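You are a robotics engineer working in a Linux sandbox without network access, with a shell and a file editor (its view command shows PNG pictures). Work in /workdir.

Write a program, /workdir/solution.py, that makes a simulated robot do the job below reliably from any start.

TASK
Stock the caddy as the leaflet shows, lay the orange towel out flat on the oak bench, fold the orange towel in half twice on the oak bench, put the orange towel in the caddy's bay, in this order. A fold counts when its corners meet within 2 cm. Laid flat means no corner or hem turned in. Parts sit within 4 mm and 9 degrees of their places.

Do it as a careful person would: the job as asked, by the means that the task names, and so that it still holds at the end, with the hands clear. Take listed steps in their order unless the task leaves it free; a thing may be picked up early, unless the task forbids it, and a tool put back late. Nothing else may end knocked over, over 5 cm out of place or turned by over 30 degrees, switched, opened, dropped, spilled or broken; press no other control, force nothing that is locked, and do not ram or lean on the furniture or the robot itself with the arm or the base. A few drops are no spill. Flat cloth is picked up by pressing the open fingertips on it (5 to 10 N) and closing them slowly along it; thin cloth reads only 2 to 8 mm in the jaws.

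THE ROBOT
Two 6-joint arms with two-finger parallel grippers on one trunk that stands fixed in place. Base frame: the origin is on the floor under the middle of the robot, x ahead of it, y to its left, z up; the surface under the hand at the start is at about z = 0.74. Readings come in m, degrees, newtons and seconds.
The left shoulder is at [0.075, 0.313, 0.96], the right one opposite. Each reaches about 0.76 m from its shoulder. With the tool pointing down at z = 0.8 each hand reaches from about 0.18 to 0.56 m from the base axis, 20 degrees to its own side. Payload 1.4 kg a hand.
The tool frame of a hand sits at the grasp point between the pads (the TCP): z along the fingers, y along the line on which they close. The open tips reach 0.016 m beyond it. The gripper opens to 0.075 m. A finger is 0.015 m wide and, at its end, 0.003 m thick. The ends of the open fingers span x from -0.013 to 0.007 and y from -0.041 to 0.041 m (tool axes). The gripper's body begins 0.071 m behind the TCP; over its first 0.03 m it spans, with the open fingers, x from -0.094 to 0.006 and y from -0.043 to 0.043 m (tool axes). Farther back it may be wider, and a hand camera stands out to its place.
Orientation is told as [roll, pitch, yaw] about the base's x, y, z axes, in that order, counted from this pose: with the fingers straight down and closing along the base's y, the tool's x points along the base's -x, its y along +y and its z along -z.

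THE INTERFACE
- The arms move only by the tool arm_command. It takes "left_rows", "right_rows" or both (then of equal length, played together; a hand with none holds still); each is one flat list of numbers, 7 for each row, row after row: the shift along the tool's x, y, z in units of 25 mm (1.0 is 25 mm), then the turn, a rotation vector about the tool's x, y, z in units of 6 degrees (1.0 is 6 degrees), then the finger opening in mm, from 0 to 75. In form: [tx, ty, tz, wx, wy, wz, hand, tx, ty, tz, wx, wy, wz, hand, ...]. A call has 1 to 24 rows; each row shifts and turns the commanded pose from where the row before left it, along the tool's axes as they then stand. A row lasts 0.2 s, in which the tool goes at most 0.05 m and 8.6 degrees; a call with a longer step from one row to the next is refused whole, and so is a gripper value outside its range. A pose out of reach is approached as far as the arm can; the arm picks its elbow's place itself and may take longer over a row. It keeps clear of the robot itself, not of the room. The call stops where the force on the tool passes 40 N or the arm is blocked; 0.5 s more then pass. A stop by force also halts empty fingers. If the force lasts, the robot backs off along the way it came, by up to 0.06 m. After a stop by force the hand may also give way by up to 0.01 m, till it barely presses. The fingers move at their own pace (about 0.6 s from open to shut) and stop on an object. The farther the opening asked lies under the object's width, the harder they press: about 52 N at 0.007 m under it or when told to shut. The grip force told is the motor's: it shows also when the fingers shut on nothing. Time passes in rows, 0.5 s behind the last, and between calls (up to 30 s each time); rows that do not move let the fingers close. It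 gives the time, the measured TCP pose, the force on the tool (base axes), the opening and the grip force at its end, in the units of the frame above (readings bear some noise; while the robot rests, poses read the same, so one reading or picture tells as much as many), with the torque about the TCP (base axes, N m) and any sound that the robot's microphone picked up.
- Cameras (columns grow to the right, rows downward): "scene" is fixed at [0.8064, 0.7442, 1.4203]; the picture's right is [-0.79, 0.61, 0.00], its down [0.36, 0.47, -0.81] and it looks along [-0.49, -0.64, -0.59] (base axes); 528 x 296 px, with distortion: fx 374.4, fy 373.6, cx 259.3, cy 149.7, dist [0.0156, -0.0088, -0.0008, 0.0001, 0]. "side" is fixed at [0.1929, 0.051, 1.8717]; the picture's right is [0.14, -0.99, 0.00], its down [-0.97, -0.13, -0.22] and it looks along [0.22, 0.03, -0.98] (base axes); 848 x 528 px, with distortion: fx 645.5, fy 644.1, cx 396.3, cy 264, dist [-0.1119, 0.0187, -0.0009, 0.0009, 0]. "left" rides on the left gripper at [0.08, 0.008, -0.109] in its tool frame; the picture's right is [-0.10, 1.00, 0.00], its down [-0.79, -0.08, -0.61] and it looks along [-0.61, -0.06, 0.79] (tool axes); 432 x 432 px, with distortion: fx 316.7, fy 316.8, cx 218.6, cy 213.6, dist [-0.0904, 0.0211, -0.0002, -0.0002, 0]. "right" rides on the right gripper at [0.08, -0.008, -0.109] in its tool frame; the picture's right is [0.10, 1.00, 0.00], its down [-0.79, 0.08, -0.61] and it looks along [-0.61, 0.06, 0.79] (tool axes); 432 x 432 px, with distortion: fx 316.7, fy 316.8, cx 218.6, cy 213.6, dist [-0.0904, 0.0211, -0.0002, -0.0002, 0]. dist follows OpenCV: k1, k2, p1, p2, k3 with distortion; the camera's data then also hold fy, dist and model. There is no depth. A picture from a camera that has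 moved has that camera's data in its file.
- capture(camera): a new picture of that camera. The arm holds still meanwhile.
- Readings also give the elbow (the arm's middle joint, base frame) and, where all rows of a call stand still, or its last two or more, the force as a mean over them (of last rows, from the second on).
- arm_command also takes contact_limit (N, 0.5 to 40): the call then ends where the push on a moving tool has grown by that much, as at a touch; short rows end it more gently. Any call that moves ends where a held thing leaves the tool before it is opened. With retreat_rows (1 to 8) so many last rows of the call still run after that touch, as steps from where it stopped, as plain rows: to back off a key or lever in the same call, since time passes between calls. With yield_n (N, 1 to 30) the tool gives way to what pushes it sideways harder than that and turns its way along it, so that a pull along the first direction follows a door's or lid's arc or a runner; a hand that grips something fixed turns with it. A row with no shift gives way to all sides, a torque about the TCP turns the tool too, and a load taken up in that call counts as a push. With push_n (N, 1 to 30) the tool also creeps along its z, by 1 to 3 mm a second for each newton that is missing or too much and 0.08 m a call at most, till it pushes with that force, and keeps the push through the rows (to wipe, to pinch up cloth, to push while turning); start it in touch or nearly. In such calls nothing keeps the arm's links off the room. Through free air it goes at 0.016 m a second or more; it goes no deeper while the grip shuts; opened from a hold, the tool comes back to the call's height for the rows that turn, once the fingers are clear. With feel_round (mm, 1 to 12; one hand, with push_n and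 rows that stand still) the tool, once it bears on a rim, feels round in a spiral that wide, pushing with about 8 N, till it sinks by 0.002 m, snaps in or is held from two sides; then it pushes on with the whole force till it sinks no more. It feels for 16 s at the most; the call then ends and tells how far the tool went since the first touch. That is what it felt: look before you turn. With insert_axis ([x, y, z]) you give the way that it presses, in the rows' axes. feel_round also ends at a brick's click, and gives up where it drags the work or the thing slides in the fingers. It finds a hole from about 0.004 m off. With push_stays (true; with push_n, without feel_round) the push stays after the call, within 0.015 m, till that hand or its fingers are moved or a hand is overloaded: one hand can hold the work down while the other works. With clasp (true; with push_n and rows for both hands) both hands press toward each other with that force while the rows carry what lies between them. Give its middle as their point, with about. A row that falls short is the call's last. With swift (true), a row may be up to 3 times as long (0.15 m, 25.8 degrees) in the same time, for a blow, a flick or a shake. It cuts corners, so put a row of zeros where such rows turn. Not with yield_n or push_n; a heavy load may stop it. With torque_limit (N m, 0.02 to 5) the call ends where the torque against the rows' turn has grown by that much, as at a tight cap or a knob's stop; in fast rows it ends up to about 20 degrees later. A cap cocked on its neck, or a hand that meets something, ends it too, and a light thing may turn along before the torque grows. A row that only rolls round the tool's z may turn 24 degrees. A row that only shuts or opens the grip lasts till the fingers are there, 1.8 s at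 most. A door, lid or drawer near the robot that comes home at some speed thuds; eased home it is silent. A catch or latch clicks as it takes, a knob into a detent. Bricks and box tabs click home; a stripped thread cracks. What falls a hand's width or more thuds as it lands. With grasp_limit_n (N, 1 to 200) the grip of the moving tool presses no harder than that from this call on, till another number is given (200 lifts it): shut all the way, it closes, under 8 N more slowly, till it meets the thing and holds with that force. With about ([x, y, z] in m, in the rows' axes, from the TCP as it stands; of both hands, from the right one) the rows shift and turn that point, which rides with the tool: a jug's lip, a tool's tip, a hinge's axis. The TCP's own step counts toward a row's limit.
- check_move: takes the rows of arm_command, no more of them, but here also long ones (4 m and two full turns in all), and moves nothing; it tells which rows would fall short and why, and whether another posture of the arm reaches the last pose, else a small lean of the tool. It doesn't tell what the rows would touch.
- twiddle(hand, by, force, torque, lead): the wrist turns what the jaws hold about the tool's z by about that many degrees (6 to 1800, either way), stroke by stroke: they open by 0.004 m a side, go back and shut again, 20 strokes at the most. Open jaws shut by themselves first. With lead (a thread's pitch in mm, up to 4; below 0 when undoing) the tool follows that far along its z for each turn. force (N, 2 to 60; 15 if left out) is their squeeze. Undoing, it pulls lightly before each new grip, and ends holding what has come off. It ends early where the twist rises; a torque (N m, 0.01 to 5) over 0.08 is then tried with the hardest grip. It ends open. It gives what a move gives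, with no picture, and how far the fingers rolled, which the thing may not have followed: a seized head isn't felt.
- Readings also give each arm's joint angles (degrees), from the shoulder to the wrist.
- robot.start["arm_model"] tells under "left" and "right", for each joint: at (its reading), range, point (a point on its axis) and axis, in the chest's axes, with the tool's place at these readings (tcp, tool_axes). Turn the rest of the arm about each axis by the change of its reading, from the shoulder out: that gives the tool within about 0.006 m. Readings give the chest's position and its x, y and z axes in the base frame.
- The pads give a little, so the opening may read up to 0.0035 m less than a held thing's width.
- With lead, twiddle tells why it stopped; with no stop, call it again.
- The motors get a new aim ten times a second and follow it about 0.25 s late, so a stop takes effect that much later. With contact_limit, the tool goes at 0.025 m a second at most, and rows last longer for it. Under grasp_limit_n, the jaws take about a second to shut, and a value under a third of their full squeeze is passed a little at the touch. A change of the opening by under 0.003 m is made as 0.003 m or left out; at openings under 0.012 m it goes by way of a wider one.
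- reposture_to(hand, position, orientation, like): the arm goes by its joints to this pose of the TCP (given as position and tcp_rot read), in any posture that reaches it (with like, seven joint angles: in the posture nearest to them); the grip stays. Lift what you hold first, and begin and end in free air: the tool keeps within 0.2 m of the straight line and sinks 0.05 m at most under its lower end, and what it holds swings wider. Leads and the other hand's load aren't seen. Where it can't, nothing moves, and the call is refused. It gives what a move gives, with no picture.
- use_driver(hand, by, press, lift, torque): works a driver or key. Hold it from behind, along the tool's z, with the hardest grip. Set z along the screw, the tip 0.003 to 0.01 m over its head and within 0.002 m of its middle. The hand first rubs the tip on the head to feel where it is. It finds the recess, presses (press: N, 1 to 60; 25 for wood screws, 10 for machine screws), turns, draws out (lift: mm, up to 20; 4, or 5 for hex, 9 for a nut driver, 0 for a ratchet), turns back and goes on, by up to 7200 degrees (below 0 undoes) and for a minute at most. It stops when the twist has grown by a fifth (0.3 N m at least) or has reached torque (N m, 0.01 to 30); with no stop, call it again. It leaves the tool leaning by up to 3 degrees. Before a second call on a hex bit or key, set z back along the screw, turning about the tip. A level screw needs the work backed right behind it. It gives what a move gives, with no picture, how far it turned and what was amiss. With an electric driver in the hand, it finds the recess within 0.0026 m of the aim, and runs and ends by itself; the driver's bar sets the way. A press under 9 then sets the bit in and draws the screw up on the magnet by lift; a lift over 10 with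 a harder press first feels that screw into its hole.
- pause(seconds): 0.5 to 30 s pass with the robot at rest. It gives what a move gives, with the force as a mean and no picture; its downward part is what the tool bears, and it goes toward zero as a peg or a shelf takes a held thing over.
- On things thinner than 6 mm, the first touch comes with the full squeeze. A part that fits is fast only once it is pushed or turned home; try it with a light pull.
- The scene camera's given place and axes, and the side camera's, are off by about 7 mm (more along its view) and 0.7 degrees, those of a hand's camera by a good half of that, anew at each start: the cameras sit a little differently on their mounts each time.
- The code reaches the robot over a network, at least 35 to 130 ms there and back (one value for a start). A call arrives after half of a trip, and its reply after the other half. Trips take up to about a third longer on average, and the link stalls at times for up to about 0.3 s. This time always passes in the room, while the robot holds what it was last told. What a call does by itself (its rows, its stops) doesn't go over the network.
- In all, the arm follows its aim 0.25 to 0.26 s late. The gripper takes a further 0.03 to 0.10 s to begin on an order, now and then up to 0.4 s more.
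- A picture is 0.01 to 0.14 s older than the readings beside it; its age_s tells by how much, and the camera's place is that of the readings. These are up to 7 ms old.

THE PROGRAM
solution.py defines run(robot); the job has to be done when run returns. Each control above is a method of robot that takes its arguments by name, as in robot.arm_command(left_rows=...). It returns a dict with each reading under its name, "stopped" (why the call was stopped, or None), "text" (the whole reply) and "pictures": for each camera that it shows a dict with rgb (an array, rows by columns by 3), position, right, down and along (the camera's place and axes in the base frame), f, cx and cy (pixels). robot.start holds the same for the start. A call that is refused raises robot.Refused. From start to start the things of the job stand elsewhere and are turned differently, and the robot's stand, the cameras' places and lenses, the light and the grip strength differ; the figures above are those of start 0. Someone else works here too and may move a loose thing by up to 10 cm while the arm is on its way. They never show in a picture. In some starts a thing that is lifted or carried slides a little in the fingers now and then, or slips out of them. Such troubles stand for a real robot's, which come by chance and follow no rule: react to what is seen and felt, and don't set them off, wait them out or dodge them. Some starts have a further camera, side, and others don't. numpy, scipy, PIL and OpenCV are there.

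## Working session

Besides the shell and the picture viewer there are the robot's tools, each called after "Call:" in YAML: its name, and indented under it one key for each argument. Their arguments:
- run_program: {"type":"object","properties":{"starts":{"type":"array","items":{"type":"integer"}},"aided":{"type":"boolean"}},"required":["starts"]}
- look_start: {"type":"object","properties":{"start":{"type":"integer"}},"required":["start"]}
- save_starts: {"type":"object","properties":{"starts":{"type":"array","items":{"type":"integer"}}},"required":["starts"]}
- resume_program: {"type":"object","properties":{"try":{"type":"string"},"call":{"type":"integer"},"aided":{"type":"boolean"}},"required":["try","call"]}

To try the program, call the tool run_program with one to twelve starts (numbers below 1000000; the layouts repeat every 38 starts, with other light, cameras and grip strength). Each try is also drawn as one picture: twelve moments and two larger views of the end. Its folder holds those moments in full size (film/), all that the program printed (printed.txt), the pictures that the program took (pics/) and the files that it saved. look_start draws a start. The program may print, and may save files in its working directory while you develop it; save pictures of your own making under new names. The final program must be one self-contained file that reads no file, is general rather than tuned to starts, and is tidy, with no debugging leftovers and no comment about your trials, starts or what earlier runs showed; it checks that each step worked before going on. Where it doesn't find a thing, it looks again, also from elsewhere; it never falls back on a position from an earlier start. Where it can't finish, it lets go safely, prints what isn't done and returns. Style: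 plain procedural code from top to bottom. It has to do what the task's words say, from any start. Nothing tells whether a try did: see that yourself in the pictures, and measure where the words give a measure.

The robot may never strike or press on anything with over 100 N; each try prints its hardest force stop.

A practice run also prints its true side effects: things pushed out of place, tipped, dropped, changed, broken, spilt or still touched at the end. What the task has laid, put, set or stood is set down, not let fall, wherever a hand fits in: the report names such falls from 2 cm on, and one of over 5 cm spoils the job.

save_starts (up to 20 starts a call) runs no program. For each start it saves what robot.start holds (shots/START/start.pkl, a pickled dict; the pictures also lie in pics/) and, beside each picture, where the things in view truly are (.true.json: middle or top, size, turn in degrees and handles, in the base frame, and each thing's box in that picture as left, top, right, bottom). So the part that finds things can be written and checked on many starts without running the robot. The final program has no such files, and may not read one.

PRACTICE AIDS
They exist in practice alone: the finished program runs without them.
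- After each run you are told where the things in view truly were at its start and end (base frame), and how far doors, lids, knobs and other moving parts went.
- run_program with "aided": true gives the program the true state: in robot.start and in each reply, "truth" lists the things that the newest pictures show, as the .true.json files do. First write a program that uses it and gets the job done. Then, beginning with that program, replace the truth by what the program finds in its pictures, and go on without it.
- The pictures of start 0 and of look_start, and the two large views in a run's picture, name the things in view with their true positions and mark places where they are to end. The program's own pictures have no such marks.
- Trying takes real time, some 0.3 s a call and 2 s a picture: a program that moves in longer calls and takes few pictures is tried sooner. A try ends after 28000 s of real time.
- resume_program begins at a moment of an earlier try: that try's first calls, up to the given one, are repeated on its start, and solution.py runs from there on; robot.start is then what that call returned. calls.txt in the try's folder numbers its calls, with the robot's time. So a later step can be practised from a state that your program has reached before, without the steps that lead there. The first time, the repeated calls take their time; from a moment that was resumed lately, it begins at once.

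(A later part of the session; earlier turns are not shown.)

```bash
cd /workdir && sed -n 1,520p src/towel.py
```

```text
# ---------------------------------------------------------------- seeing the towel

SIDE = 0.31
FINE = 0.002
CLOTH_Z = BENCH_Z + 0.003


def dark_lines(view):
    """How much darker each pixel is than what lies to both sides of it, as at a crease or a loose edge."""
    shade = np.log(cv2.GaussianBlur(view["colour"][..., :2].sum(-1), (0, 0), 1.0) + 20)
    return cv2.morphologyEx(shade, cv2.MORPH_BLACKHAT, cv2.getStructuringElement(cv2.MORPH_ELLIPSE, (11, 11)))


def cloth_map(views, middle, z=CLOTH_Z):
    """The towel as seen from above on a fine grid: how deep inside it each cell lies, its creases, and its outline, anticlockwise.

    A view that is at odds with the others is left out."""
    span = np.arange(-0.32, 0.32, FINE)
    points = np.stack(np.broadcast_arrays(middle[0] + span[:, None], middle[1] + span[None, :], z), -1)
    layers = np.array([[sample(image, pixels) for image in (view["clear"], colour_mask(view, "orange"), dark_lines(view))] for view in views for pixels in [project(view, points)]])
    clear, orange, dark = np.moveaxis(layers * (layers[:, :1] > 0.99), 1, 0)
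    odds = (clear * np.abs(orange - orange.sum(0) / np.maximum(clear.sum(0), 1))).sum((1, 2)) * FINE ** 2
    log('odds', odds.round(4))  #dev
    clear, orange, dark = (layer[odds < 0.003 + 1.6 * np.median(odds)] for layer in (clear, orange, dark))
    origin, seen, share = points[0, 0], clear.sum(0), orange.sum(0) / np.maximum(clear.sum(0), 1)
    labels, count = ndimage.label(ndimage.binary_closing(ndimage.binary_opening(share > 0.5, iterations=2), iterations=2))
    if not count or np.bincount(labels.ravel())[1:].max() * FINE ** 2 < 0.004:
        return None
    mask = ndimage.binary_erosion(ndimage.binary_fill_holes(labels == 1 + np.argmax(np.bincount(labels.ravel())[1:])))
    cells = max(cv2.findContours(mask.T.astype(np.uint8), cv2.RETR_EXTERNAL, cv2.CHAIN_APPROX_NONE)[0], key=len)[::-1, 0]
    ring = ndimage.gaussian_filter1d(cells * FINE, 1.0, axis=0, mode="wrap")
    run = np.concatenate([[0], np.cumsum(np.linalg.norm(np.roll(ring, -1, 0) - ring, axis=1))])
    outline = np.column_stack([np.interp(np.arange(0, run[-1], FINE), run[:-1], ring[:, k], period=run[-1]) for k in (0, 1)])
    return {"origin": origin, "creases": (dark > 0.06).sum(0) >= 2, "outline": origin + np.pad(outline, ((0, 0), (0, 1))), "area": mask.sum() * FINE ** 2,
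            "depth": FINE * (ndimage.distance_transform_edt(mask) - ndimage.distance_transform_edt(~mask)).astype(np.float32),
            "middle": origin + np.append(np.argwhere(mask).mean(0) * FINE, 0), "unseen": int((ndimage.binary_dilation(mask, iterations=3) & ~mask & (seen == 0)).sum())}


def depth_in(cloth, points):
    """How far inside the towel's outline the points lie."""
    return sample(cloth["depth"] + 1, (np.asarray(points) - cloth["origin"])[..., 1::-1] / FINE) - 1


def corners_of(cloth, reach=0.026):
    """The sharp corners of the outline: place, angle, and the ways along the two edges."""
    outline, k = cloth["outline"], round(reach / FINE)
    after, before = np.roll(outline, -k, 0) - outline, np.roll(outline, k, 0) - outline
    angle = np.degrees(np.arctan2(np.cross(after, before)[:, 2], (after * before).sum(1))) % 360
    sharpest = np.nonzero((angle == ndimage.minimum_filter1d(angle, 2 * k + 1, mode="wrap")) & (angle < 135))[0]
    return [{"at": outline[i] - 0.002 * unit(after[i] + before[i]), "angle": angle[i], "index": i} for i in sharpest]


def whole_hems(cloth):
    """The stretches of the outline that are straight, as long as a side and end in corners: how far each is from that, and its ends, anticlockwise."""
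    corners, hems = corners_of(cloth), []
    for a in corners:
        for b in corners:
            chord = b["at"] - a["at"]
            if abs(np.linalg.norm(chord) - SIDE) < 0.025 and max(a["angle"], b["angle"]) < 122:
                between = np.roll(cloth["outline"], -a["index"], 0)[:(b["index"] - a["index"]) % len(cloth["outline"])]
                bend = np.abs((between - a["at"]) @ cross(UP, unit(chord))).max()
                if bend < 0.025:
                    hems.append((150 * abs(np.linalg.norm(chord) - SIDE + 0.005) + 80 * bend + 0.04 * (abs(a["angle"] - 95) + abs(b["angle"] - 95)), a["at"], b["at"]))
    return hems


def box_of(cloth):
    """The four corners, anticlockwise, of the straight sides that best fit the outline."""
    outline = cloth["outline"]
    box = np.pad(cv2.boxPoints(cv2.minAreaRect((outline[:, :2] * 1000).astype(np.float32))) / 1000.0, ((0, 0), (0, 1))) + outline[0, 2] * UP
    box = box[np.argsort([bearing(corner - box.mean(0)) for corner in box])]
    normals, offsets = [], []
    for a, b in zip(box, np.roll(box, -1, 0)):
        along, inward = ((outline - a) @ np.column_stack([unit(b - a), cross(UP, unit(b - a))])).T
        own = (np.abs(along / np.linalg.norm(b - a) - 0.5) < 0.4) & (inward < 0.3 * np.linalg.norm(box - np.roll(box, 1, 0), axis=1).min())
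        slope, start = np.polyfit(along[own], inward[own], 1) if own.sum() > 5 else (0.0, 0.0)
        normals.append(cross(UP, unit(b - a)) - slope * unit(b - a))
        offsets.append(normals[-1] @ a + start)
    return np.array([np.linalg.solve([normals[k - 1], normals[k], UP], [offsets[k - 1], offsets[k], outline[0, 2]]) for k in range(4)])


def shows_as(cloth, least, most):
    """Whether the towel fills a box whose short and long sides lie between these lengths."""
    box = box_of(cloth)
    sides = np.linalg.norm(box - np.roll(box, 1, 0), axis=1).reshape(2, 2)
    sides = sides[:, np.argsort(sides.sum(0))]
    log('shape', np.round(box[:, :2], 3).tolist(), (sides.T * 1000).round().tolist(), depth_in(cloth, box).round(3), round(cloth['area'] / sides.mean(0).prod(), 3))  #dev
    return (sides > least).all() and (sides < most).all() and cloth["area"] > 0.97 * sides.mean(0).prod() and depth_in(cloth, box).min() > -0.013


def creased(cloth, depth):
    """Whether a crease or a loose edge shows farther inside the outline than this."""
    log('creases', [int((cloth["creases"] & (cloth["depth"] > d)).sum()) for d in (0.008, 0.012, 0.016, 0.02, 0.03)])  #dev
    return (cloth["creases"] & (cloth["depth"] > depth)).sum() > 12


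def is_flat(cloth):
    """Whether the towel shows as its whole square, with no corner or hem turned in."""
    return shows_as(cloth, SIDE - 0.017, SIDE + 0.016) and not creased(cloth, 0.01)


def note_towel(middle, way=heading(0), half=(SIDE / 2, SIDE / 2), height=0.05):
    state["things"]["towel"] = {"name": "towel", "at": np.array([*middle[:2], BENCH_Z]), "axes": rot(UP * math.radians(bearing(way))), "half": np.array(half), "top": BENCH_Z + height}


def see_towel(z=CLOTH_Z):
    """Both hands look down on the towel in turn. Where it isn't, they look over the bench for it."""
    for attempt in range(3):
        views, middle = [], state["things"].get("towel", {}).get("at")
        for hand in OTHER if middle is not None else ():
            park(OTHER[hand])
            state["grip"][hand] = 75.0
            for shift, tilt in ((-0.08, -15), (0.05, -5)):
                views.append(look_at(hand, middle + [shift, 0, 0], -0.6 * bearing(middle - ARM_BASE[hand]), tilt, 0.38))
        park("right")
        cloth = cloth_map([view for view in views if view], middle, z) if any(views) else None
        if cloth:
            box = box_of(cloth)
            note_towel(box.mean(0), box[1] - box[0], np.linalg.norm(box[1:3] - box[:2], axis=1) / 2)
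            CLOTHS.append(cloth); log('cloth', round(cloth['area'] / SIDE ** 2, 3), cloth['unseen'], cloth['middle'].round(3)); snap('seen', ('side',) * ('side' in state['robot'].start['pictures']) or ('scene',))  #dev
            if cloth["unseen"] < 10 or (attempt and np.linalg.norm(box.mean(0) - middle) < 0.03):
                return cloth
        else:
            park("left")
            note_heap(look_over(OUTLOOKS))
    return cloth


def edge_shift(view, start, end, outward):
    """How far outward of this line the view shows the towel's edge, or 0 if it doesn't show it."""
    steps = np.arange(-0.04, 0.04, 0.001)
    pixels = project(view, np.linspace(start, end, 16)[:, None] + steps[:, None] * outward)
    clear, orange = sample(view["clear"], pixels) > 0.99, sample(colour_mask(view, "orange"), pixels) > 0.5
    inside, beyond = (ndimage.minimum_filter1d(clear & part, 7, axis=1) for part in (orange, ~orange))
    found = np.array([steps[4 + np.argmax(row)] + 0.0005 for row in inside[:, :-8] & beyond[:, 8:] if row.any()])
    agreeing = max((found[np.abs(found - shift) < 0.003] for shift in found), key=len, default=[])
    log('edge', len(found), len(agreeing), np.round(np.mean(agreeing), 4) if len(agreeing) else '')  #dev
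    return float(np.mean(agreeing)) if len(agreeing) >= 4 else 0.0


# ---------------------------------------------------------------- handling cloth
# A hold is where the fingertips touch the cloth and how the hand is turned: x, y, z, yaw, tilt and lean.
# The tilt keeps both fingertips level; the lean raises the left one.

TIP = np.array([0.005, 0.0, 0.016])
RACK_ENDS = np.array([[x, y, -0.12] for x in (-0.094, 0.006) for y in (-0.1, 0.1)])
LOW_TILTS, HIGH_TILTS = range(-12, 43, 6), range(-11, 71, 9)
GOOD = 6.0
THINNEST = 0.0016
SIDES = {"left": 1, "right": -1}


def hold_pose(hold):
    R = rot(heading(hold[3]) * math.radians(hold[5])) @ tool_axes(hold[3], hold[4])
    return hold[:3] - R @ TIP, R


def hold_now(hand):
    p, R = tool_now(hand)
    yaw, lean, back = Rotation.from_matrix(R @ TOOL_DOWN.T).as_euler("ZXY", degrees=True)
    return np.array([*(p + R @ TIP), yaw, -back, lean])


def shifted(hold, shift):
    return hold + np.pad(shift, (0, 3))


def above(hold, height):
    return shifted(hold, height * UP)


def lead(stations, step=0.02, **options):
    """Leads the hands together through the stations, each of which gives a hold for every hand."""
    stations = [{hand: hold_now(hand) for hand in stations[0]}] + list(stations)
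    paths = {hand: [] for hand in stations[0]}
    for a, b in zip(stations, stations[1:]):
        count = max(steps_between(hold_pose(a[hand]), hold_pose(b[hand]), step) for hand in paths)
        for hand in paths:
            paths[hand] += [read_joints(hand, *hold_pose(hold)) for hold in np.linspace(a[hand], b[hand], count + 1)[1:]]
    return command(paths, **options)


def ease(hand, hold, opening=0.04):
    """The merit of a hold: the degrees that the joints have left there, or 1 for each 3 mm of clearance."""
    p, R = hold_pose(hold)
    reach, to_trunk = within_reach(hand, (p, R)), outside(*((p + RACK_ENDS @ R.T)[:, ::2] - [0.12, 0.87]).T).min()
    return min(reach, min(clearance(hand, (p, R), opening, None, ("towel", "bench")), to_trunk) / 0.003 - 2, GOOD) if reach > -8 else reach


def best_of(candidates, merits):
    """The first of the candidates whose least merit is the highest, after that merit."""
    best = -math.inf, None
    for candidate in candidates:
        least = GOOD
        for merit in merits(candidate):
            least = min(least, merit)
            if least <= best[0] + 0.1:
                break
        else:
            best = least, candidate
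        if best[0] >= GOOD:
            break
    return best


def hold_options(hand, places, tilt, tilts, opening=0.04):
    """Holds at these places, rows of cost, point, yaw and lean, with each tilt: their merits and the holds, the best first."""
    options = [(min(merit, 4 * merit) - cost - 0.04 * abs(hold[4] - tilt), hold) for cost, point, yaw, lean in places
               for hold in (np.array([*point, yaw, t, lean]) for t in tilts) for merit in [ease(hand, hold, opening)]]
    return sorted(options, key=lambda option: -option[0])[:40]


def best_station(options):
    """The holds, one from each hand's options, that suit best and keep the arms apart, after their merit."""
    if len(options) == 1:
        return next((choices[0][0], {hand: choices[0][1]}) for hand, choices in options.items())
    left, right = ([(merit, hold, arm_balls(hand, read_joints(hand, *hold_pose(hold)))) for merit, hold in options[hand]] for hand in OTHER)
    merit, a, b = max(((min(a[0], b[0]) + 0.5 * max(a[0], b[0]) + 1000 * min(apart(a[2], b[2]) - 0.022, 0), a[1], b[1]) for a in left for b in right), key=lambda choice: choice[0])
    return merit / 1.5, {"left": a, "right": b}


def station(wishes, twists=(0, -12, 12, -28, 28), leans=(1.0, 0.6, 0.3, 0.0)):
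    """The holds nearest to the wished ones that the hands can take, at the same points."""
    tilts = LOW_TILTS if min(wish[2] for wish in wishes.values()) < 0.8 else HIGH_TILTS
    merit, holds = best_station({hand: hold_options(hand, [(0.1 * abs(twist) + 0.08 * abs(lean - wish[5]), wish[:3], wish[3] + twist, lean)
                                                           for twist in twists for lean in {part * wish[5] for part in leans}], wish[4], tilts) for hand, wish in wishes.items()})
    log('station', round(merit, 1), {h[0]: np.round(v, 3).tolist() for h, v in holds.items()})  #dev
    return holds


def pinch_places(cloth, corner, yaw, opening, margin):
    """For yaws about this one, the place nearest to the corner that has both open fingertips on the cloth."""
    span = np.arange(-0.08, 0.081, 0.002)
    points, places = corner + np.stack(np.meshgrid(span, span, [0.0]), -1).reshape(-1, 3), []
    for turn in range(-165, 166, 15):
        tips = [points + s * (opening / 2 + 0.002) * heading(yaw + turn + 90) + a * heading(yaw + turn) for s in (-1, 1) for a in (-0.002, 0.004)]
        far = np.linalg.norm(points - corner, axis=1) + (np.min([depth_in(cloth, tip) for tip in tips], axis=0) < margin)
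        places.append((0.05 * abs(turn) + 150 * max(0.0, far.min() - 0.5 * opening - 1.5 * margin), points[np.argmin(far)], yaw + turn, 0.0))
    return places


def bear_on(hand, hold, force):
    """Lowers the fingers in small steps till they rest, and bears on them."""
    for _ in range(8):
        gap = hold_now(hand)[2] - hold[2]
        if gap < 0.001 or (nudge(hand, min(gap, 0.004))[2] > -0.0008 and gap < 0.003):
            break
    for push in (2.0, force):
        for _ in range(4):
            if press(hand, TIP, push)[2] > -0.0012:
                break
    log('pressed', hand, np.round((hold_now(hand) - hold) * [1000, 1000, 1000, 1, 1, 1], 1), state['reply'][hand + '_contact_force'], extra())  #dev


def touch_down(hand, hold, opening, force):
    """Sets the open fingers on the cloth. False if something is in the way or the hand doesn't get there."""
    if clearance(hand, hold_pose(hold), opening, None, ("towel", "bench")) < 0:
        log('IN THE WAY', hand, hold.round(3))  #dev
        return False
    state["grip"][hand], hover = 1000 * opening, min(hold[2] - BENCH_Z, 0.007) + 0.007
    travel(hand, hold_pose(above(hold, hover + 0.022)), ("towel",))
    lead([{hand: above(hold, hover + 0.004)}], 0.008)
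    settle(hand, hold_pose(above(hold, hover))[0], 0.0015)
    if np.linalg.norm((hold_now(hand) - above(hold, hover))[:3]) > 0.018:
< truncated 9 characters >eturn False
    bear_on(hand, hold, force)
    return True


def rub(ways, force, opening=None):
    """Leads each hand through its holds while the fingertips bear down with this force."""
    paths = {hand: [read_joints(hand, *hold_pose(hold)) for hold in holds] for hand, holds in ways.items()}
    return command({hand: [q + give_of(hand, TIP, force, q) for q in path] for hand, path in paths.items()}, True, opening)


def closing_way(hold, way):
    """The level line along which the fingers close, pointing more or less that way."""
    return heading(hold[3] + 90) * np.sign(heading(hold[3] + 90) @ way)


def closed_to(width, hold, opening, inward, scoop):
    """The hold once the fingers have closed to this width, the inner one standing still. The hand leans on, up to the scoop's angle, to keep the outer one down."""
    first = math.radians(abs(hold[5]))
    lean = min(math.asin(min(1.0, opening * math.sin(first) / max(width, 0.001))), max(first, math.radians(scoop)))
    shift = (opening * math.cos(first) - width * math.cos(lean)) / 2 * closing_way(hold, inward)
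    return np.append(shifted(hold, shift)[:5], math.copysign(math.degrees(lean), hold[5]))


def scoop_for(hand, hold, opening, inward, most):
    """The most that the hand can lean over while its fingers close."""
    return next((scoop for scoop in range(most, 15, -8) if ease(hand, closed_to(0.014, hold, opening, inward, scoop), 0.025) > 0), 0)


def close_on(holds, opening, force, inward, most):
    """Closes the fingers slowly along the cloth; those on the inward side, if there is one, stay where they are."""
    for _ in range(3):
        ways, count = {}, int(max(width_now(hand) for hand in holds) / 0.004) + 1
        for hand, hold in holds.items():
            scoop = scoop_for(hand, hold, opening, inward, most)
            way = np.array([closed_to(width, hold, opening, inward, scoop) for width in np.linspace(width_now(hand), 0, count + 1)])
            ways[hand] = hold_now(hand) + way[1:] - way[0]
        if not (rub(ways, force, 0.0) or set_grip(holds, 0.0)):
            break
        for hand in holds:
            state["grip"][hand] = 1000 * width_now(hand)
            press(hand, TIP, force)
    for hand in holds: log('closed', hand, np.round((hold_now(hand) - holds[hand]) * [1000, 1000, 1000, 1, 1, 1], 1), state['reply'][hand + '_contact_force'], width_now(hand), 'scoop', scoop, extra())  #dev


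def has_cloth(hands, least):
    return all(width_now(hand) > least for hand in hands)


def release(ways, opening, stroke=0.0, onward=np.zeros(3), rise=0.0):
    """Opens the fingers bit by bit while the hands right themselves; of each pair only the one that is ahead along the hand's way moves.

    The other then rises by so much and strokes flat what they held, along that way and onward, and the hands go up."""
    holds = {hand: hold_now(hand) for hand in ways}
    ways = {hand: closing_way(holds[hand], way) for hand, way in ways.items()}
    stations = [{hand: shifted(hold, part * (opening - width_now(hand)) / 2 * ways[hand]) * [1, 1, 1, 1, 1, (1 - part) ** 2] for hand, hold in holds.items()}
                for part in np.linspace(0, 1, 9)[1:]]
    lead(stations, touching=True, opening=opening)
    snap('opened', ('scene',))  #dev
    risen = {hand: above(hold, rise) for hand, hold in stations[-1].items()}
    stroked = {hand: shifted(hold, stroke * (unit(ways[hand] + onward) + 0.2 * UP)) for hand, hold in risen.items()}
    if stroke:
        lead([risen] * bool(rise) + [stroked], 0.006, touching=True)
    lead([{hand: above(hold, 0.025) for hand, hold in stroked.items()}, station({hand: above(hold, 0.06) for hand, hold in stations[-1].items()}, (0,))], 0.012)


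def pinch(holds, opening, force, inward, least, scoop=0):
    """Presses the open fingers on the cloth, closes them along it and lifts a little. Lets go again if the jaws hold too little.

    Gives the holds with the fingers shut where the inner one stood, at the height at which each hand has felt the cloth."""
    if all(touch_down(hand, hold, opening, force) for hand, hold in holds.items()):
        for hand in holds: look(hand)  #dev
        felt = {hand: np.array([*(hold_now(hand) + np.pad(opening / 2 * closing_way(hold, inward), (0, 3)))[:2],
                                CLOTH_Z + np.clip(hold_now(hand)[2] - hold[2], -0.004, 0.003), *hold[3:]]) for hand, hold in holds.items()}
        close_on(holds, opening, force, inward, scoop)
        if scoop: snap('scooped', ('scene',)); [look(hand) for hand in holds]  #dev
        lead([{hand: np.array([*hold_now(hand)[:2], hold[2] + 0.01, *hold[3:]]) for hand, hold in holds.items()}], 0.004)
        if has_cloth(holds, least):
            return felt
    log('PINCH FAILED', [width_now(hand) for hand in holds])  #dev
    release({hand: -inward for hand in holds}, opening)
    return None


def carry(stations, least, step=0.015):
    """Leads the hands through the stations with the cloth. False if they lose it or don't get there."""
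    for _ in range(3):
        if not lead(stations, step, touching=True) or not has_cloth(stations[0], least):
            break
        away = [sum(np.linalg.norm((hold_now(hand) - hold)[:3]) for hand, hold in holds.items()) for holds in stations]
        stations = stations[min(int(np.argmin(away)) + 1, len(stations) - 1):]
    return has_cloth(stations[0], least) and all(np.linalg.norm((hold_now(hand) - hold)[:3]) < 0.04 for hand, hold in stations[-1].items())


def put_down(hands):
    """Lowers the hands, and what cloth they still hold, to the nearest free part of the bench, and lets go there."""
    log('PUT DOWN', [width_now(hand) for hand in hands])  #dev
    here = {hand: hold_now(hand) for hand in hands}
    shifts = sorted((np.array([x, y, 0]) for x in np.arange(-0.2, 0.21, 0.02) for y in np.arange(-0.5, 0.51, 0.02)), key=np.linalg.norm)
    places = {hand: np.array([*hold[:2], CLOTH_Z + 0.025]) for hand, hold in here.items()}
    shift = next((shift for shift in shifts for points in [shift + list(places.values())]
                  if gaps(points, ("towel", "bench")).min() > 0.06 and points[:, 0].min() > max(state["front"] + 0.04, 0.27)), shifts[0])
    if any(width_now(hand) > THINNEST for hand in hands):
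        carry([station({hand: shifted(hold, shift) for hand, hold in here.items()}),
               station({hand: np.array([*(places[hand] + shift), hold[3], 10, 0]) for hand, hold in here.items()})], -1)
    release({hand: np.zeros(3) for hand in hands}, 0.05)


# ---------------------------------------------------------------- making room

def patch_points(middle, ahead):
    span = np.linspace(-SIDE / 2, SIDE / 2, 11)
    return middle + np.array([[a, b] for a in span for b in span if max(abs(a), abs(b)) > SIDE / 2 - 0.001]) @ [ahead, cross(UP, ahead)]


def best_patch():
    """The best patch of the bench for the spread towel: its merit, its middle and the way that its far hem faces."""
    def merits(patch):
        _, middle, ahead = patch
        yield GOOD - 25 * max(0.0, middle[1] - 0.08) - 40 * max(0.0, 0.035 - middle[1])
        for without, more, liked in ((("leaflet",), 0.0, 0.04), ((), 0.008, 0.024)):
            room = gaps(patch_points(middle, ahead), ("bench", "towel") + without).min() + more
            yield min(GOOD * room / liked, (room - 0.01) / 0.0005)
        for hand, side in (("right", -1), ("left", 1)):
            holds = [np.array([*(middle + (SIDE / 2 - 0.012) * ahead + side * (SIDE / 2 - inset) * cross(UP, ahead)), bearing(ahead) - side * yaw, tilt, 0])
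                     for inset in (0.025, 0.055) for yaw, tilt in ((60, 18), (60, 30), (45, 24), (45, 30), (45, 36))]
            yield best_of(holds, lambda hold: [3 + ease(hand, hold)])[0]

    best = max(state["front"] + 0.018, 0.27)
    patches = [(abs(y - 0.05) + 0.006 * abs(turn) + 3 * abs(near - best), np.array([near + SIDE / 2 * (1 + math.sin(math.radians(abs(turn)))), y, CLOTH_Z]), heading(turn))
               for turn in (0, -6, 6, -12, 12) for near in best + np.arange(-0.035, 0.03, 0.007) if near > state["front"] + 0.008 for y in np.arange(-0.1, 0.2, 0.008)]
    merit, (_, middle, ahead) = best_of(sorted(patches, key=lambda patch: patch[0]), merits)
    return merit, middle, ahead


def see_tray():
    """Finds the tray anew."""
    park("right")
    for distance in (0.33, 0.42):
        at = state["things"]["tray"]["at"]
        views = [view for turn in (-25, 25) for view in [look_at("left", at, turn, -5, distance)] if view]
        tray = views and find_tray(views, at)
        log('tray', tray and (tray['at'].round(3), round(bearing(tray['axes'][:, 0])), round(tray['score'], 2)), TRUTH.get(NM['tray'], {}).get('centre'), TRUTH.get(NM['tray'], {}).get('yaw'))  #dev
        if tray:
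            state["things"]["tray"] = dict(tray, name="tray")
            return True
    return False


def slide_tray(goal):
    """The left hand takes the empty tray by the middle of a long wall and slides it to the goal."""
    for _ in range(3):
        tray = state["things"].pop("tray")
        shift, across = goal - tray["at"], tray["axes"][:, 1] * np.sign(tray["axes"][1, 1])
        wall = tray["at"] + (TRAY_HALF[1] - 0.003) * across + 0.007 * UP
        hold = best_of([np.array([*wall, bearing(across) - 90, tilt, 0]) for tilt in sorted(LOW_TILTS, key=abs)], lambda hold: (ease("left", hold), ease("left", shifted(hold, shift))))[1]
        state["things"]["tray"], state["grip"]["left"] = tray, 40.0
        travel("left", hold_pose(above(hold, 0.04)))
        lead([{"left": above(hold, 0.004)}], 0.008)
        settle("left", hold_pose(hold)[0], 0.0015)
        set_grip(["left"], 0.0, grasp_limit_n=200)
        log('tray held', width_now('left'), state['reply']['left_contact_force']); look('left')  #dev
        lead([{"left": shifted(hold_now("left"), shift + 0.001 * UP)}], 0.008, touching=True)
        look('left')  #dev
        set_grip(["left"], 0.03)
        lead([{"left": above(hold_now("left"), 0.05)}], 0.01)
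        tray["at"] = goal
        if see_tray() and np.linalg.norm(state["things"]["tray"]["at"] - goal) < 0.015:
            return True
    return False


def make_room():
    """Chooses the patch for the towel, and slides the tray aside if it leaves too little room."""
    seen = "tray" in state["things"] and see_tray()
    merit, *patch = best_patch()
    if seen and merit < GOOD - 0.5:
        tray = state["things"].pop("tray")
        better, *wider = best_patch()
        state["things"]["tray"] = tray
        if better > merit + 0.5:
            state["tray home"] = tray["at"]
            places = [tray["at"] + [0, y, 0] for y in np.arange(0.02, max(0.03, state["left end"] - 0.06 - tray["at"][1]), 0.01)]
            slide_tray(max(places, key=lambda at: min(gap_to_box(dict(tray, at=at), TRAY_HALF, TRAY_TOP, patch_points(*wider)).min(), 0.045)))
            merit, *patch = best_patch()
    log('patch', merit, patch)  #dev
    return patch


# ---------------------------------------------------------------- laying flat
# Two corners are pinched, and the towel is hung from them, drawn taut and led down a slope, so that its free end lands
# first. From a heap that leaves a hem straight, and hung by a whole hem the towel lies flat.

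CORNER_PINCHES = ((0.05, 0.008), (0.06, 0.012), (0.07, 0.014))
LEAST_SPAN = 0.2


def slope_to(middle, way):
    """The points of the slope on which a hanging towel is laid on the patch, clear of the leaflet and of the bench's edge."""
    top, foot = -0.19, 0.135
    if way[0] > 0.7:
        top = max(top, 0.235 - middle[0])
    if way[0] < -0.7:
        top = next((along for along in np.arange(top, -0.12, 0.005) if gaps(np.array([middle + along * way + side * cross(UP, way) for side in (-0.15, 0.15)]),
                                                                          ("bench", "towel", "tray", "caddy") + SUPPLIES).min() > 0.035), -0.12)
        foot = min(top + 0.325, middle[0] - max(state["front"] + 0.035, 0.25))
    return [middle + top * way + 0.337 * UP] + [middle + (top + part * (foot - top)) * way + (0.29 - 0.285 * part) * UP for part in (0, 0.25, 0.55, 0.88, 1)]


def plan_hanging(cloth, a, b, ahead, opening, margin):
    """The holds at these two corners, after their merit, and the way that the towel is then laid."""
    plans = [(-math.inf, None, None)]
    for corners, way in (({"left": b, "right": a}, ahead), ({"left": a, "right": b}, -ahead)):
        yaw = bearing(corners["left"] - corners["right"]) - 90
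        if abs(wrap(yaw - bearing(ahead))) < 115:
            merit, holds = best_station({hand: hold_options(hand, pinch_places(cloth, corners[hand], yaw - 12 * side, opening, margin), 15, LOW_TILTS, opening)
                                         for hand, side in SIDES.items()})
            plans.append((merit - 0.01 * abs(wrap(yaw - bearing(ahead))), holds, way))
    return max(plans, key=lambda plan: plan[0])


def hang_and_lay(holds, way, middle, ahead, opening):
    """Hangs the towel from the holds and lays it on the patch, the held hem facing that way."""
    chord, start = (holds["left"] - holds["right"])[:3], (holds["left"] + holds["right"])[:3] / 2
    span, turn = np.linalg.norm(chord), wrap(bearing(ahead) + 90 - bearing(chord))
    turns = {hand: np.clip(wrap(hold[3] + turn - bearing(ahead)), -50, 50) + bearing(ahead) - hold[3] for hand, hold in holds.items()}
    slope, left = slope_to(middle, way), cross(UP, ahead)

    def pair(point, width, part=1.0):
        return station({hand: np.array([*(point + side * width / 2 * heading(bearing(chord) + part * turn)), holds[hand][3] + part * turns[hand], 25, 0]) for hand, side in SIDES.items()})

    pivot = np.array([0.42, 0.6 * middle[1], CLOTH_Z])
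    done = carry([pair(start + min(1.0, 2 * part) * (pivot - start) + height * UP, span - 0.01 * part, part)
                  for part, height in ((0.0, 0.06), (0.25, 0.16), (0.5, 0.23), (0.75, 0.28), (1.0, 0.31))] + [pair(slope[0], span - 0.01)], THINNEST, 0.02)
    snap('hung', ('scene',))  #dev
    if done:
        top = pair(slope[0], span + 0.02)
        for wanted in np.arange(span, 0.45, 0.012):
            lead([{hand: shifted(top[hand], side * (wanted - span - 0.02) / 2 * left) for hand, side in SIDES.items()}], touching=True)
            taut = np.linalg.norm((hold_now("left") - hold_now("right"))[:3])
            log('span', round(wanted, 3), round(taut, 4), width_now('left'), width_now('right'))  #dev
            if wanted - taut > 0.011 or not has_cloth(holds, THINNEST):
                break
        snap('taut', ('scene',))  #dev
        done = carry([pair(point, min(taut, SIDE)) for point in slope[1:]], -1, 0.02)
        snap('lain', ('scene',))  #dev
    if done:
        release({hand: side * left for hand, side in SIDES.items()}, opening, 0.022, way)
    else:
        put_down(holds)
    note_towel(middle, ahead)


def draw_out(cloth, facing, middle, opening, margin):
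```

```bash
cd /workdir && sed -n 520,872p src/towel.py
```

```text
def draw_out(cloth, facing, middle, opening, margin):
    """One hand takes the corner that faces this way and draws the towel out long across the patch. False if it catches nothing."""
    plans = []
    for turn in (0, 90, 180, 270):
        corner = cloth["outline"][np.argmax(cloth["outline"] @ heading(facing + turn))]
        for hand in OTHER:
            merit, hold = hold_options(hand, pinch_places(cloth, corner, bearing(corner - ARM_BASE[hand]), opening, margin), 15, LOW_TILTS, opening)[0]
            plans.append((min(merit, 0.1 * merit) - 0.01 * turn, hand, hold))
    _, hand, hold = max(plans, key=lambda plan: plan[0])
    log('draw out', hand, hold.round(3))  #dev
    if not pinch({hand: hold}, opening, 8, np.zeros(3), THINNEST):
        return False
    way = heading(90 * SIDES[hand])
    slope = [np.array([*point, bearing(point - ARM_BASE[hand]), 20, 0]) for point in slope_to(np.array([0.42, *middle[1:]]), way)]
    lifted = [shifted(hold, part * (slope[0] - hold)[:3] * [1, 1, 0] + height * UP) for part, height in ((0, 0.08), (0.1, 0.22), (0.3, 0.32))]
    if carry([station({hand: step}) for step in lifted + slope], THINNEST, 0.02):
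        release({hand: way}, opening)
    else:
        put_down([hand])
    note_towel(middle)
    return True


def corner_pairs(cloth, facing, held):
    """Pairs of corners to hang the towel by, after their faults: whole hems, best the far one but not the one last held, and the outermost corners to each side."""
    pairs = [(fault + np.interp(out[0], (-1, 0, 1), (2, 4, 0)) + 6 * (held is not None and out @ held > 0.7), a, b) for fault, a, b in whole_hems(cloth) for out in [cross(unit(b - a), UP)]]
    points = np.array([corner["at"] for corner in corners_of(cloth)] if len(corners_of(cloth)) > 2 else cloth["outline"])
    for quarter in range(4):
        ends = [points[np.argmax(points @ np.array([heading(facing + 90 * quarter + side) for side in (-spread, spread)]).T, axis=0)] for spread in (45, 65, 85)]
        pairs += [(11 + 2 * quarter, a, b) for a, b in ends if np.linalg.norm(b - a) > LEAST_SPAN][:1]
    return sorted(pairs, key=lambda pair: pair[0])


def plan_laying(cloth, facing, held, missed, ahead, opening, margin):
    """The best holds to hang the towel by, and the way to lay it, or None if the hands can't well take any. Pairs that were missed come last."""
    plans = []
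    for fault, a, b in corner_pairs(cloth, facing, held):
        fault += 4 * sum(np.linalg.norm((a + b) / 2 - place) < 0.04 for place in missed[1:])
        if not plans or 0.3 * GOOD - fault > max(plan[0] for plan in plans):
            merit, holds, way = plan_hanging(cloth, a, b, ahead, opening, margin)
            plans += [(min(merit, 0.3 * merit) - fault, holds, way)] * bool(merit > -5)
            log('pair', round(fault, 1), a[:2].round(3), b[:2].round(3), round(merit, 1), holds and {h[0]: v[[0, 1, 3, 4]].round(3).tolist() for h, v in holds.items()})  #dev
    return max(plans, key=lambda plan: plan[0], default=(0, None, None))[1:]


def is_ready(cloth, middle, ahead, passes):
    """Whether the towel lies flat on its patch, with room round it to be folded. Less is asked with each pass that was made."""
    planned, room = (gaps(points, ("bench", "towel", "leaflet")).min() for points in (patch_points(middle, ahead), cloth["outline"]))
    log('room', round(planned, 3), round(room, 3), round(cloth["outline"][:, 0].min() - state["front"], 3))  #dev
    return (is_flat(cloth) and cloth["area"] > (1.008 - 0.003 * passes) * SIDE ** 2 and np.linalg.norm(cloth["middle"] - middle) < 0.04
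            and room > min(planned - 0.01, 0.024) - 0.002 * passes and cloth["outline"][:, 0].min() > state["front"] - 0.012 - 0.002 * passes)


def lay_flat(middle, ahead):
    """Spreads the towel on the patch. Gives it as it is then seen, or None."""
    missed, held = [], None
    for count in range(20):
        cloth = see_towel()
        if not cloth or is_ready(cloth, middle, ahead, count):
            return cloth
        opening, margin = CORNER_PINCHES[len(missed) % 3]
        holds, way = plan_laying(cloth, 15 + 90 * (count - len(missed)), held, missed, ahead, opening, margin)
        if not holds or len(missed) > 3 or cloth["area"] < 0.32 * SIDE ** 2:
            missed, held = [] if draw_out(cloth, 225 + 90 * (count - len(missed)), middle, opening, margin) else missed + [cloth["middle"]], None
        elif felt := pinch(holds, opening, 8, np.zeros(3), THINNEST):
            snap('pinched', ('scene',))  #dev
            hang_and_lay(felt, way, middle, ahead, 0.05)
            missed, held = [], way
        else:
            missed.append((holds["left"] + holds["right"])[:3] / 2)
    return None


def open_strip(cloth, middle, ahead):
    """Hangs the once folded towel by the near corners of its top layer alone, and lays it on the patch."""
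    box, opening = box_of(cloth), 0.04
    first = int(np.argmin(box[:, 0] + np.roll(box[:, 0], -1)))
    for _ in range(4):
        merit, holds, way = plan_hanging(cloth, box[first], box[(first + 1) % 4], ahead, opening, 0.016)
        log('open strip', opening, round(merit, 1), holds)  #dev
        if merit < -5:
            return
        felt = pinch(holds, opening, 7, np.zeros(3), THINNEST)
        if felt and max(width_now(hand) for hand in holds) < 0.0058:
            snap('pinched', ('scene',))  #dev
            return hang_and_lay(felt, way, middle, ahead, 0.05)
        if felt:
            log('THICK')  #dev
            release({hand: np.zeros(3) for hand in holds}, opening)
        opening += -0.005 if felt else 0.004


# ---------------------------------------------------------------- folding
# A hem is pinched across, with the outer finger on the bench just beyond it, so that only a curl stands in the jaws.
# It is carried over in an arc, and the hand leans on to lay that curl out flat.

ARC = ((0.14, 0.045), (0.37, 0.08), (0.63, 0.08), (0.84, 0.05), (0.97, 0.012), (1.0, 0.0))
PLY = 0.006
# By the number of layers: the opening, the push, how far beyond the hem and how much lower the outer fingertip stands,
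# how far the hand leans over as it closes, and the least that the shut jaws read when they hold them all.
PINCHES = {1: {"opening": 0.048, "push": 7, "beyond": 0.005, "step": 0.0035, "scoop": 0, "least": THINNEST},
           2: {"opening": 0.054, "push": 12, "beyond": 0.006, "step": 0.0075, "scoop": 0, "least": 0.0035},
           4: {"opening": 0.074, "push": 12, "beyond": 0.008, "step": 0.013, "scoop": 32, "least": 0.007}}


def leaning(yaw, way, angle):
    """The lean that lays the hand over toward the way."""
    return -angle * float(heading(yaw + 90) @ way)


def edge_options(hand, cloth, points, outward, twists, how):
    """Holds across the towel's edge at one of these points and with one of these twists, the first liked best."""
    opening, places = how["opening"], []
    for rank, point in enumerate(points):
        edge = point + np.clip(depth_in(cloth, [point])[0], -0.01, 0.01) * outward
        for order, twist in enumerate(twists):
            out = heading(bearing(outward) + twist)
            middle = np.array([*(edge + (how["beyond"] / (out @ outward) - opening / 2) * out)[:2], BENCH_Z + how["step"] / 2])
            places += [(0.8 * rank + 0.6 * order, middle, yaw, leaning(yaw, out, math.degrees(how["step"] / opening))) for yaw in wrap(bearing(out) + np.array([-90, 90]))]
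    options = hold_options(hand, places, 10, LOW_TILTS, opening)
    return sorted(((merit - 0.15 * (how["scoop"] - scoop_for(hand, hold, opening, -outward, how["scoop"])), hold) for merit, hold in options), key=lambda option: -option[0])


def pinch_hem(holds, inward, how):
    return pinch(holds, how["opening"], how["push"], inward, how["least"], how["scoop"])


def mirrored(vector, way):
    return vector - 2 * (vector @ way) * way


def arc(holds, ends, way, parts):
    """The stations on which the hands carry a hem over to the ends."""
    stations = []
    for part, height in parts:
        wishes = {}
        for hand, hold in holds.items():
            yaw = hold[3] + part * wrap(bearing(mirrored(heading(hold[3]), way)) - hold[3])
            wishes[hand] = np.array([*(hold[:3] + part * (ends[hand] - hold[:3]) + height * UP), yaw, min(hold[4], 20), leaning(yaw, way, 35 * part)])
        stations.append(station(wishes))
    return stations


def turn_over(holds, ends, way, layers, edges):
    """Carries the held hem over to lie at the ends. Twice on the way each hand looks at the edges, rows of two ends and the way outward, that it is to meet."""
    ends = {hand: np.array([*end[:2], holds[hand][2] + 2 * layers * PLY]) for hand, end in ends.items()}
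    moved = {hand: np.zeros(3) for hand in holds}
    for parts, step, most in ((ARC[:4], 0.015, 0.04), (ARC[4:5], 0.01, 0.015), (ARC[5:], 0.006, 0)):
        stations = arc(holds, {hand: end + moved[hand] for hand, end in ends.items()}, way, parts)
        if not carry(stations, 0.7 * PINCHES[layers]["least"], step):
            return put_down(holds)
        for hand in holds if most else ():
            view = look(hand)
            for start, end, outward in edges[hand]:
                moved[hand] += np.clip(edge_shift(view, start + moved[hand], end + moved[hand], outward), -most, most) * outward
        if most: snap('over' if most > 0.02 else 'low', ('scene',))  #dev
    for hand, hold in stations[-1].items():
        settle(hand, hold_pose(hold)[0], 0.002)
        log('down', hand, np.round(hold_now(hand), 4), np.round(hold, 4)); look(hand)  #dev
    snap('down', ('scene',))  #dev
    release({hand: way for hand in holds}, PINCHES[layers]["opening"] + 0.012, 0.03, rise=0.006 * (layers == 1))


def fold_once(cloth, misses):
    """Both hands take the far corners and lay them on the near ones. False if they don't catch them.

    The top layer is laid a little to the right: it is the inner one of the second fold, and then comes out longer on the left."""
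    box = box_of(cloth)
    near, far = (dict(zip(("right", "left"), sorted(part, key=lambda corner: corner[1]))) for part in np.split(box[np.argsort(box[:, 0])], 2))
    way = unit(sum(near.values()) - sum(far.values()))
    outward = {hand: unit(far[hand] - far[OTHER[hand]]) for hand in far}
    how = dict(PINCHES[1], opening=PINCHES[1]["opening"] + 0.006 * misses)
    merit, holds = best_station({hand: edge_options(hand, cloth, far[hand] - np.outer((0.01, 0.025, 0.045), outward[hand]), -way, side * np.array([45, 37, 55, 30]), how)
                                 for hand, side in SIDES.items()})
    log('fold1', round(merit, 1), holds)  #dev
    holds = pinch_hem(holds, way, how)
    if holds:
        log('holds', holds); snap('1pinched', ('scene',))  #dev
        aims = {"left": 0.004 * way + 0.007 * outward["right"], "right": 0.010 * way + 0.014 * outward["right"]}
        ends = {hand: near[hand] + mirrored(hold[:3] - far[hand], way) + aims[hand] for hand, hold in holds.items()}
        edges = {hand: [(corner - 0.01 * outward[hand], corner - 0.05 * outward[hand], way), (corner - 0.006 * way, corner - 0.036 * way, outward[hand])] for hand, corner in near.items()}
        note_towel(box.mean(0) + SIDE / 4 * way, way, (SIDE / 4, SIDE / 2))
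        turn_over(holds, ends, way, 1, edges)
    return bool(holds)


def fold_again(cloth, misses):
    """One hand takes the strip's left end, near its loose corners, and lays it on the right end. False if it doesn't catch both layers."""
    box = box_of(cloth)
    met, taken = (part[np.argsort(part[:, 0])] for part in np.split(box[np.argsort(box[:, 1])], 2))
    way, across, plans = unit(met.mean(0) - taken.mean(0)), unit(met[1] - met[0]), []
    how = dict(PINCHES[2], opening=PINCHES[2]["opening"] + 0.006 * misses)
    for hand in OTHER:
        merit, hold = edge_options(hand, cloth, taken[0] + np.outer((0.042, 0.06, 0.078), unit(taken[1] - taken[0])), -way, (0, -12, 12), how)[0]
        ends = [(0.06 * (30 - lean), met[0] + mirrored(hold[:3] - taken[0], way) + 0.025 * UP, hold[3], leaning(hold[3], way, lean)) for lean in (30, 15, 0)]
        plans.append((min(merit, hold_options(hand, ends, 10, LOW_TILTS)[0][0]), hand, hold))
    log('fold2', how['opening'], [(round(p[0], 1), p[1], p[2].round(3)) for p in plans])  #dev
    _, hand, hold = max(plans, key=lambda plan: plan[0])
    holds = pinch_hem({hand: hold}, way, how)
    if holds:
        log('holds', holds); snap('2pinched', ('scene',))  #dev
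        note_towel(box.mean(0) + SIDE / 4 * way, way, (SIDE / 4, SIDE / 4))
        end = met[0] + mirrored(holds[hand][:3] - taken[0], way) - 0.003 * way - 0.002 * across
        turn_over(holds, {hand: end}, way, 2, {hand: [(met[0] + 0.008 * across, met[0] + 0.06 * across, way), (met[0] - 0.006 * way, met[0] - 0.036 * way, -across)]})
    return bool(holds)


def unfold(cloth, misses):
    """One hand takes the upper half of the twice folded towel by its hems and turns it back. False if it doesn't catch just these two."""
    box = box_of(cloth)
    taken, fold = (part[np.argsort(part[:, 0])] for part in np.split(box[np.argsort(box[:, 1])], 2))
    way, plans = unit(fold.mean(0) - taken.mean(0)), []
    how = dict(PINCHES[4], opening=0.056 + 0.004 * misses, beyond=0.004, step=0.008, scoop=0, least=0.0055)
    for hand in OTHER:
        merit, hold = edge_options(hand, cloth, taken[0] + np.outer((0.06, 0.078), unit(taken[1] - taken[0])), -way, (0, -12, 12), how)[0]
        end = hold[:3] + (SIDE - 2 * how["opening"] + 0.01) * way
        plans.append((min(merit, hold_options(hand, [(0, end + 0.015 * UP, hold[3], 0)], 10, LOW_TILTS)[0][0]), hand, above(hold, 0.005), end))
    log('unfold', [(round(p[0], 1), p[1], p[2].round(3)) for p in plans])  #dev
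    _, hand, hold, end = max(plans, key=lambda plan: plan[0])
    park(OTHER[hand])
    holds = pinch_hem({hand: hold}, way, how)
    if holds and has_cloth(holds, 0.0115):
        log('THICK')  #dev
        release({hand: -way}, how["opening"])
        return False
    if holds:
        snap('upinched', ('scene',))  #dev
        note_towel(fold.mean(0), way, (SIDE / 2, SIDE / 4))
        if carry(arc(holds, {hand: np.array([*end[:2], holds[hand][2] + 2 * PLY])}, way, ARC), THINNEST):
            release({hand: way}, 0.066, 0.04)
        else:
            put_down(holds)
    return bool(holds)


# ---------------------------------------------------------------- stowing
# The folded towel is pinched across the side where its four hems lie, so that none of them can slide. It hangs from there,
# is carried over the supplies and led down a ramp into the bay, so that its last fold lands first.

HANGING = 0.16
RAMP = ((0.0, 0.19), (-0.08, 0.17), (-0.085, 0.135), (-0.04, 0.085), (0.005, 0.04), (0.02, 0.024))


def bay_middle():
    caddy = state["things"]["caddy"]
    if VAR['bench'] is not None: return VAR['bench']  #dev
    return np.array([*(caddy["at"] + caddy["axes"][:, :2] @ BAY_MIDDLE[:2])[:2], CADDY_FLOOR])


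def hem_options(cloth):
    """The right hand's holds across the four hems of the folded towel, and the way that these face."""
    box = box_of(cloth)
    hems = sorted(box[np.argsort({'hems': box[:, 1], 'crease': -box[:, 0], 'spine': -box[:, 1]}[VAR['side']])[:2]], key=lambda corner: corner[0] + corner[1])
    outward = unit(sum(hems) / 2 - box.mean(0))
    points = hems[0] + np.outer((VAR['near'], 0.078), unit(hems[1] - hems[0]))
    return edge_options("right", cloth, points, outward, (0,), PINCHES[4]), outward


def shove(cloth):
    """Sets the open fingers on the folded towel and slides it to the left, away from the supplies."""
    start, shift = np.array([*cloth["middle"][:2], BENCH_Z + PINCHES[4]["step"]]), 0.09 * heading(90)
    options = [(hand, np.array([*start, yaw, tilt, 0])) for yaw in (0, -20, 20, -40, 40) for tilt in sorted(LOW_TILTS, key=abs) for hand in ("right", "left")]
    hand, hold = best_of(options, lambda option: (ease(option[0], shifted(option[1], part * shift), 0.07) for part in (0, 1)))[1]
    log('shove', hand, hold.round(3))  #dev
    park(OTHER[hand])
    if touch_down(hand, hold, 0.07, 5):
        rub({hand: [shifted(hold_now(hand), part * shift) for part in np.linspace(0, 1, 16)[1:]]}, 5)
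        note_towel(start + shift, half=(SIDE / 4, SIDE / 4))
    lead([{hand: above(hold_now(hand), 0.05)}], 0.008)


def ramp_into_bay(hold, turn, way, aside):
    """The holds on the ramp, after their merit. Each keeps the tilt with which the towel was taken as far as the arm's reach lets it."""
    merits, ramp = [], []
    for ahead, height in RAMP:
        steps = [np.array([*(bay_middle() + ahead * way + aside * cross(UP, way) + height * UP), hold[3] + turn, hold[4] + more, 0]) for more in (0, 6, -6, 12, -12, 21, 30)]
        merit, step = best_of(steps, lambda step: [min(GOOD, merit + 2, 4 * merit + 2) - (0.06 + 0.003 / height) * abs(step[4] - hold[4])
                                                   for merit in [ease("right", step, PINCHES[4]["opening"] if height < 0.03 else 0.04)]])
        merits.append(merit)
        ramp.append(step)
    return min(merits), ramp


def plan_stowing(cloth):
    """The right hand's way with the folded towel: the holds from its hems up, those on the ramp, and the way that the hems face now and then."""
    (options, outward), along, plans = hem_options(cloth), bearing(state["things"]["caddy"]["axes"][:, 0]), []
    along = bearing(outward) if VAR['bench'] is not None else along  #dev
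    for merit, hold in options:
        lifted = [shifted(hold, height * UP - back * outward) * [1, 1, 1, 1, 1, 0] for back, height in ((0.03, 0.08), (0.05, 0.17))]
        merit, aside = min(merit, 2 * ease("right", lifted[-1]) + 4), (hold[:3] - box_of(cloth).mean(0)) @ cross(UP, outward)
        for quarter in range(4):
            way = heading(along + 90 * quarter)
            turn = wrap(bearing(way) - bearing(outward))
            if abs(turn) < 120 and merit + GOOD > max((plan[0] for plan in plans), default=-math.inf):
                least, ramp = ramp_into_bay(hold, turn, way, aside)
                plans.append((merit + least - 0.01 * abs(turn) - 2 * (quarter % 2), [hold] + lifted, ramp, way))
    merit, holds, ramp, way = max(plans, key=lambda plan: plan[0])
    for hold, most in zip(ramp[-3:], (VAR['lean'] * 0.5, VAR['lean'], VAR['lean'])):
        hold[5] = next((lean for part in (1, 0.7, 0.4) for lean in [leaning(hold[3], way, part * most)] if ease("right", np.append(hold[:5], lean)) > 2), 0)
    log('stow', VAR['near'], round(merit, 1), holds[0].round(3), way.round(2), ramp[-1].round(3), [step[4] for step in ramp])  #dev
    return holds, ramp, outward, way


def over_supplies(start, end):
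    """The stations on which the hanging towel passes over the supplies that stand between these two holds."""
    line = np.linspace(start[:2], end[:2], 20)
    tops = [CADDY_FLOOR + HEIGHTS[name] for name in SUPPLIES if np.linalg.norm(line - hole_of(name)[:2], axis=1).min() < 0.125]
    tops = [] if VAR['bench'] is not None else tops  #dev
    return [station({"right": np.array([*point, max(tops) + HANGING, start[3], start[4], 0])}, (0, -15, 15, -30, 30, -50, 50)) for point in line[[0, 10, 19]]] if tops else []


def stow(cloth):
    """The right hand carries the twice folded towel into the caddy's bay. False if it doesn't catch all the layers."""
    (hold, *lifted), ramp, outward, way = plan_stowing(cloth)
    least = PINCHES[4]["least"] / 2
    if not pinch_hem({"right": hold}, -outward, PINCHES[4]):
        return False
    snap('3pinched', ('scene',))  #dev
    done = carry([{"right": step} for step in lifted], least)
    snap('3up', ('scene',)); look('right')  #dev
    done = done and carry(over_supplies(lifted[-1], ramp[0]) + [{"right": ramp[0]}], least, 0.02)
    if done and carry([{"right": step} for step in ramp[1:]], least, 0.01):
        snap('3down', ('scene',)); look('right')  #dev
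        release({"right": way}, PINCHES[4]["opening"])
        note_towel(bay_middle(), way, (SIDE / 4, SIDE / 4))
    else:
        put_down(["right"])
    return True


def see_stowed():
    """The towel as the right hand sees it in the bay, or None."""
    park("left")
    state["grip"]["right"] = 75.0
    views = [look_at("right", bay_middle(), turn, tilt, 0.33) for turn, tilt in ((0, -15), (-50, -10), (50, -10))]
    return cloth_map([view for view in views if view], bay_middle(), CADDY_FLOOR + 2 * PLY) if any(views) else None


def is_stowed(cloth):
    """Whether the towel lies folded within the bay."""
    reach = np.abs(((cloth["outline"] - bay_middle()) @ state["things"]["caddy"]["axes"])[:, :2]).max(0)
    log('bay', (reach - BAY_HALF).round(3))  #dev
    return (reach < BAY_HALF + 0.006).all() and is_packet(cloth)


def is_strip(cloth):
    """Whether the towel shows as folded in half, corner on corner."""
    return shows_as(cloth, (0.144, SIDE - 0.017), (0.168, SIDE + 0.022)) and not creased(cloth, 0.026)


def is_packet(cloth):
    """Whether the towel shows as folded in half twice, corner on corner."""
    return shows_as(cloth, 0.135, 0.185) and not creased(cloth, 0.034)
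```

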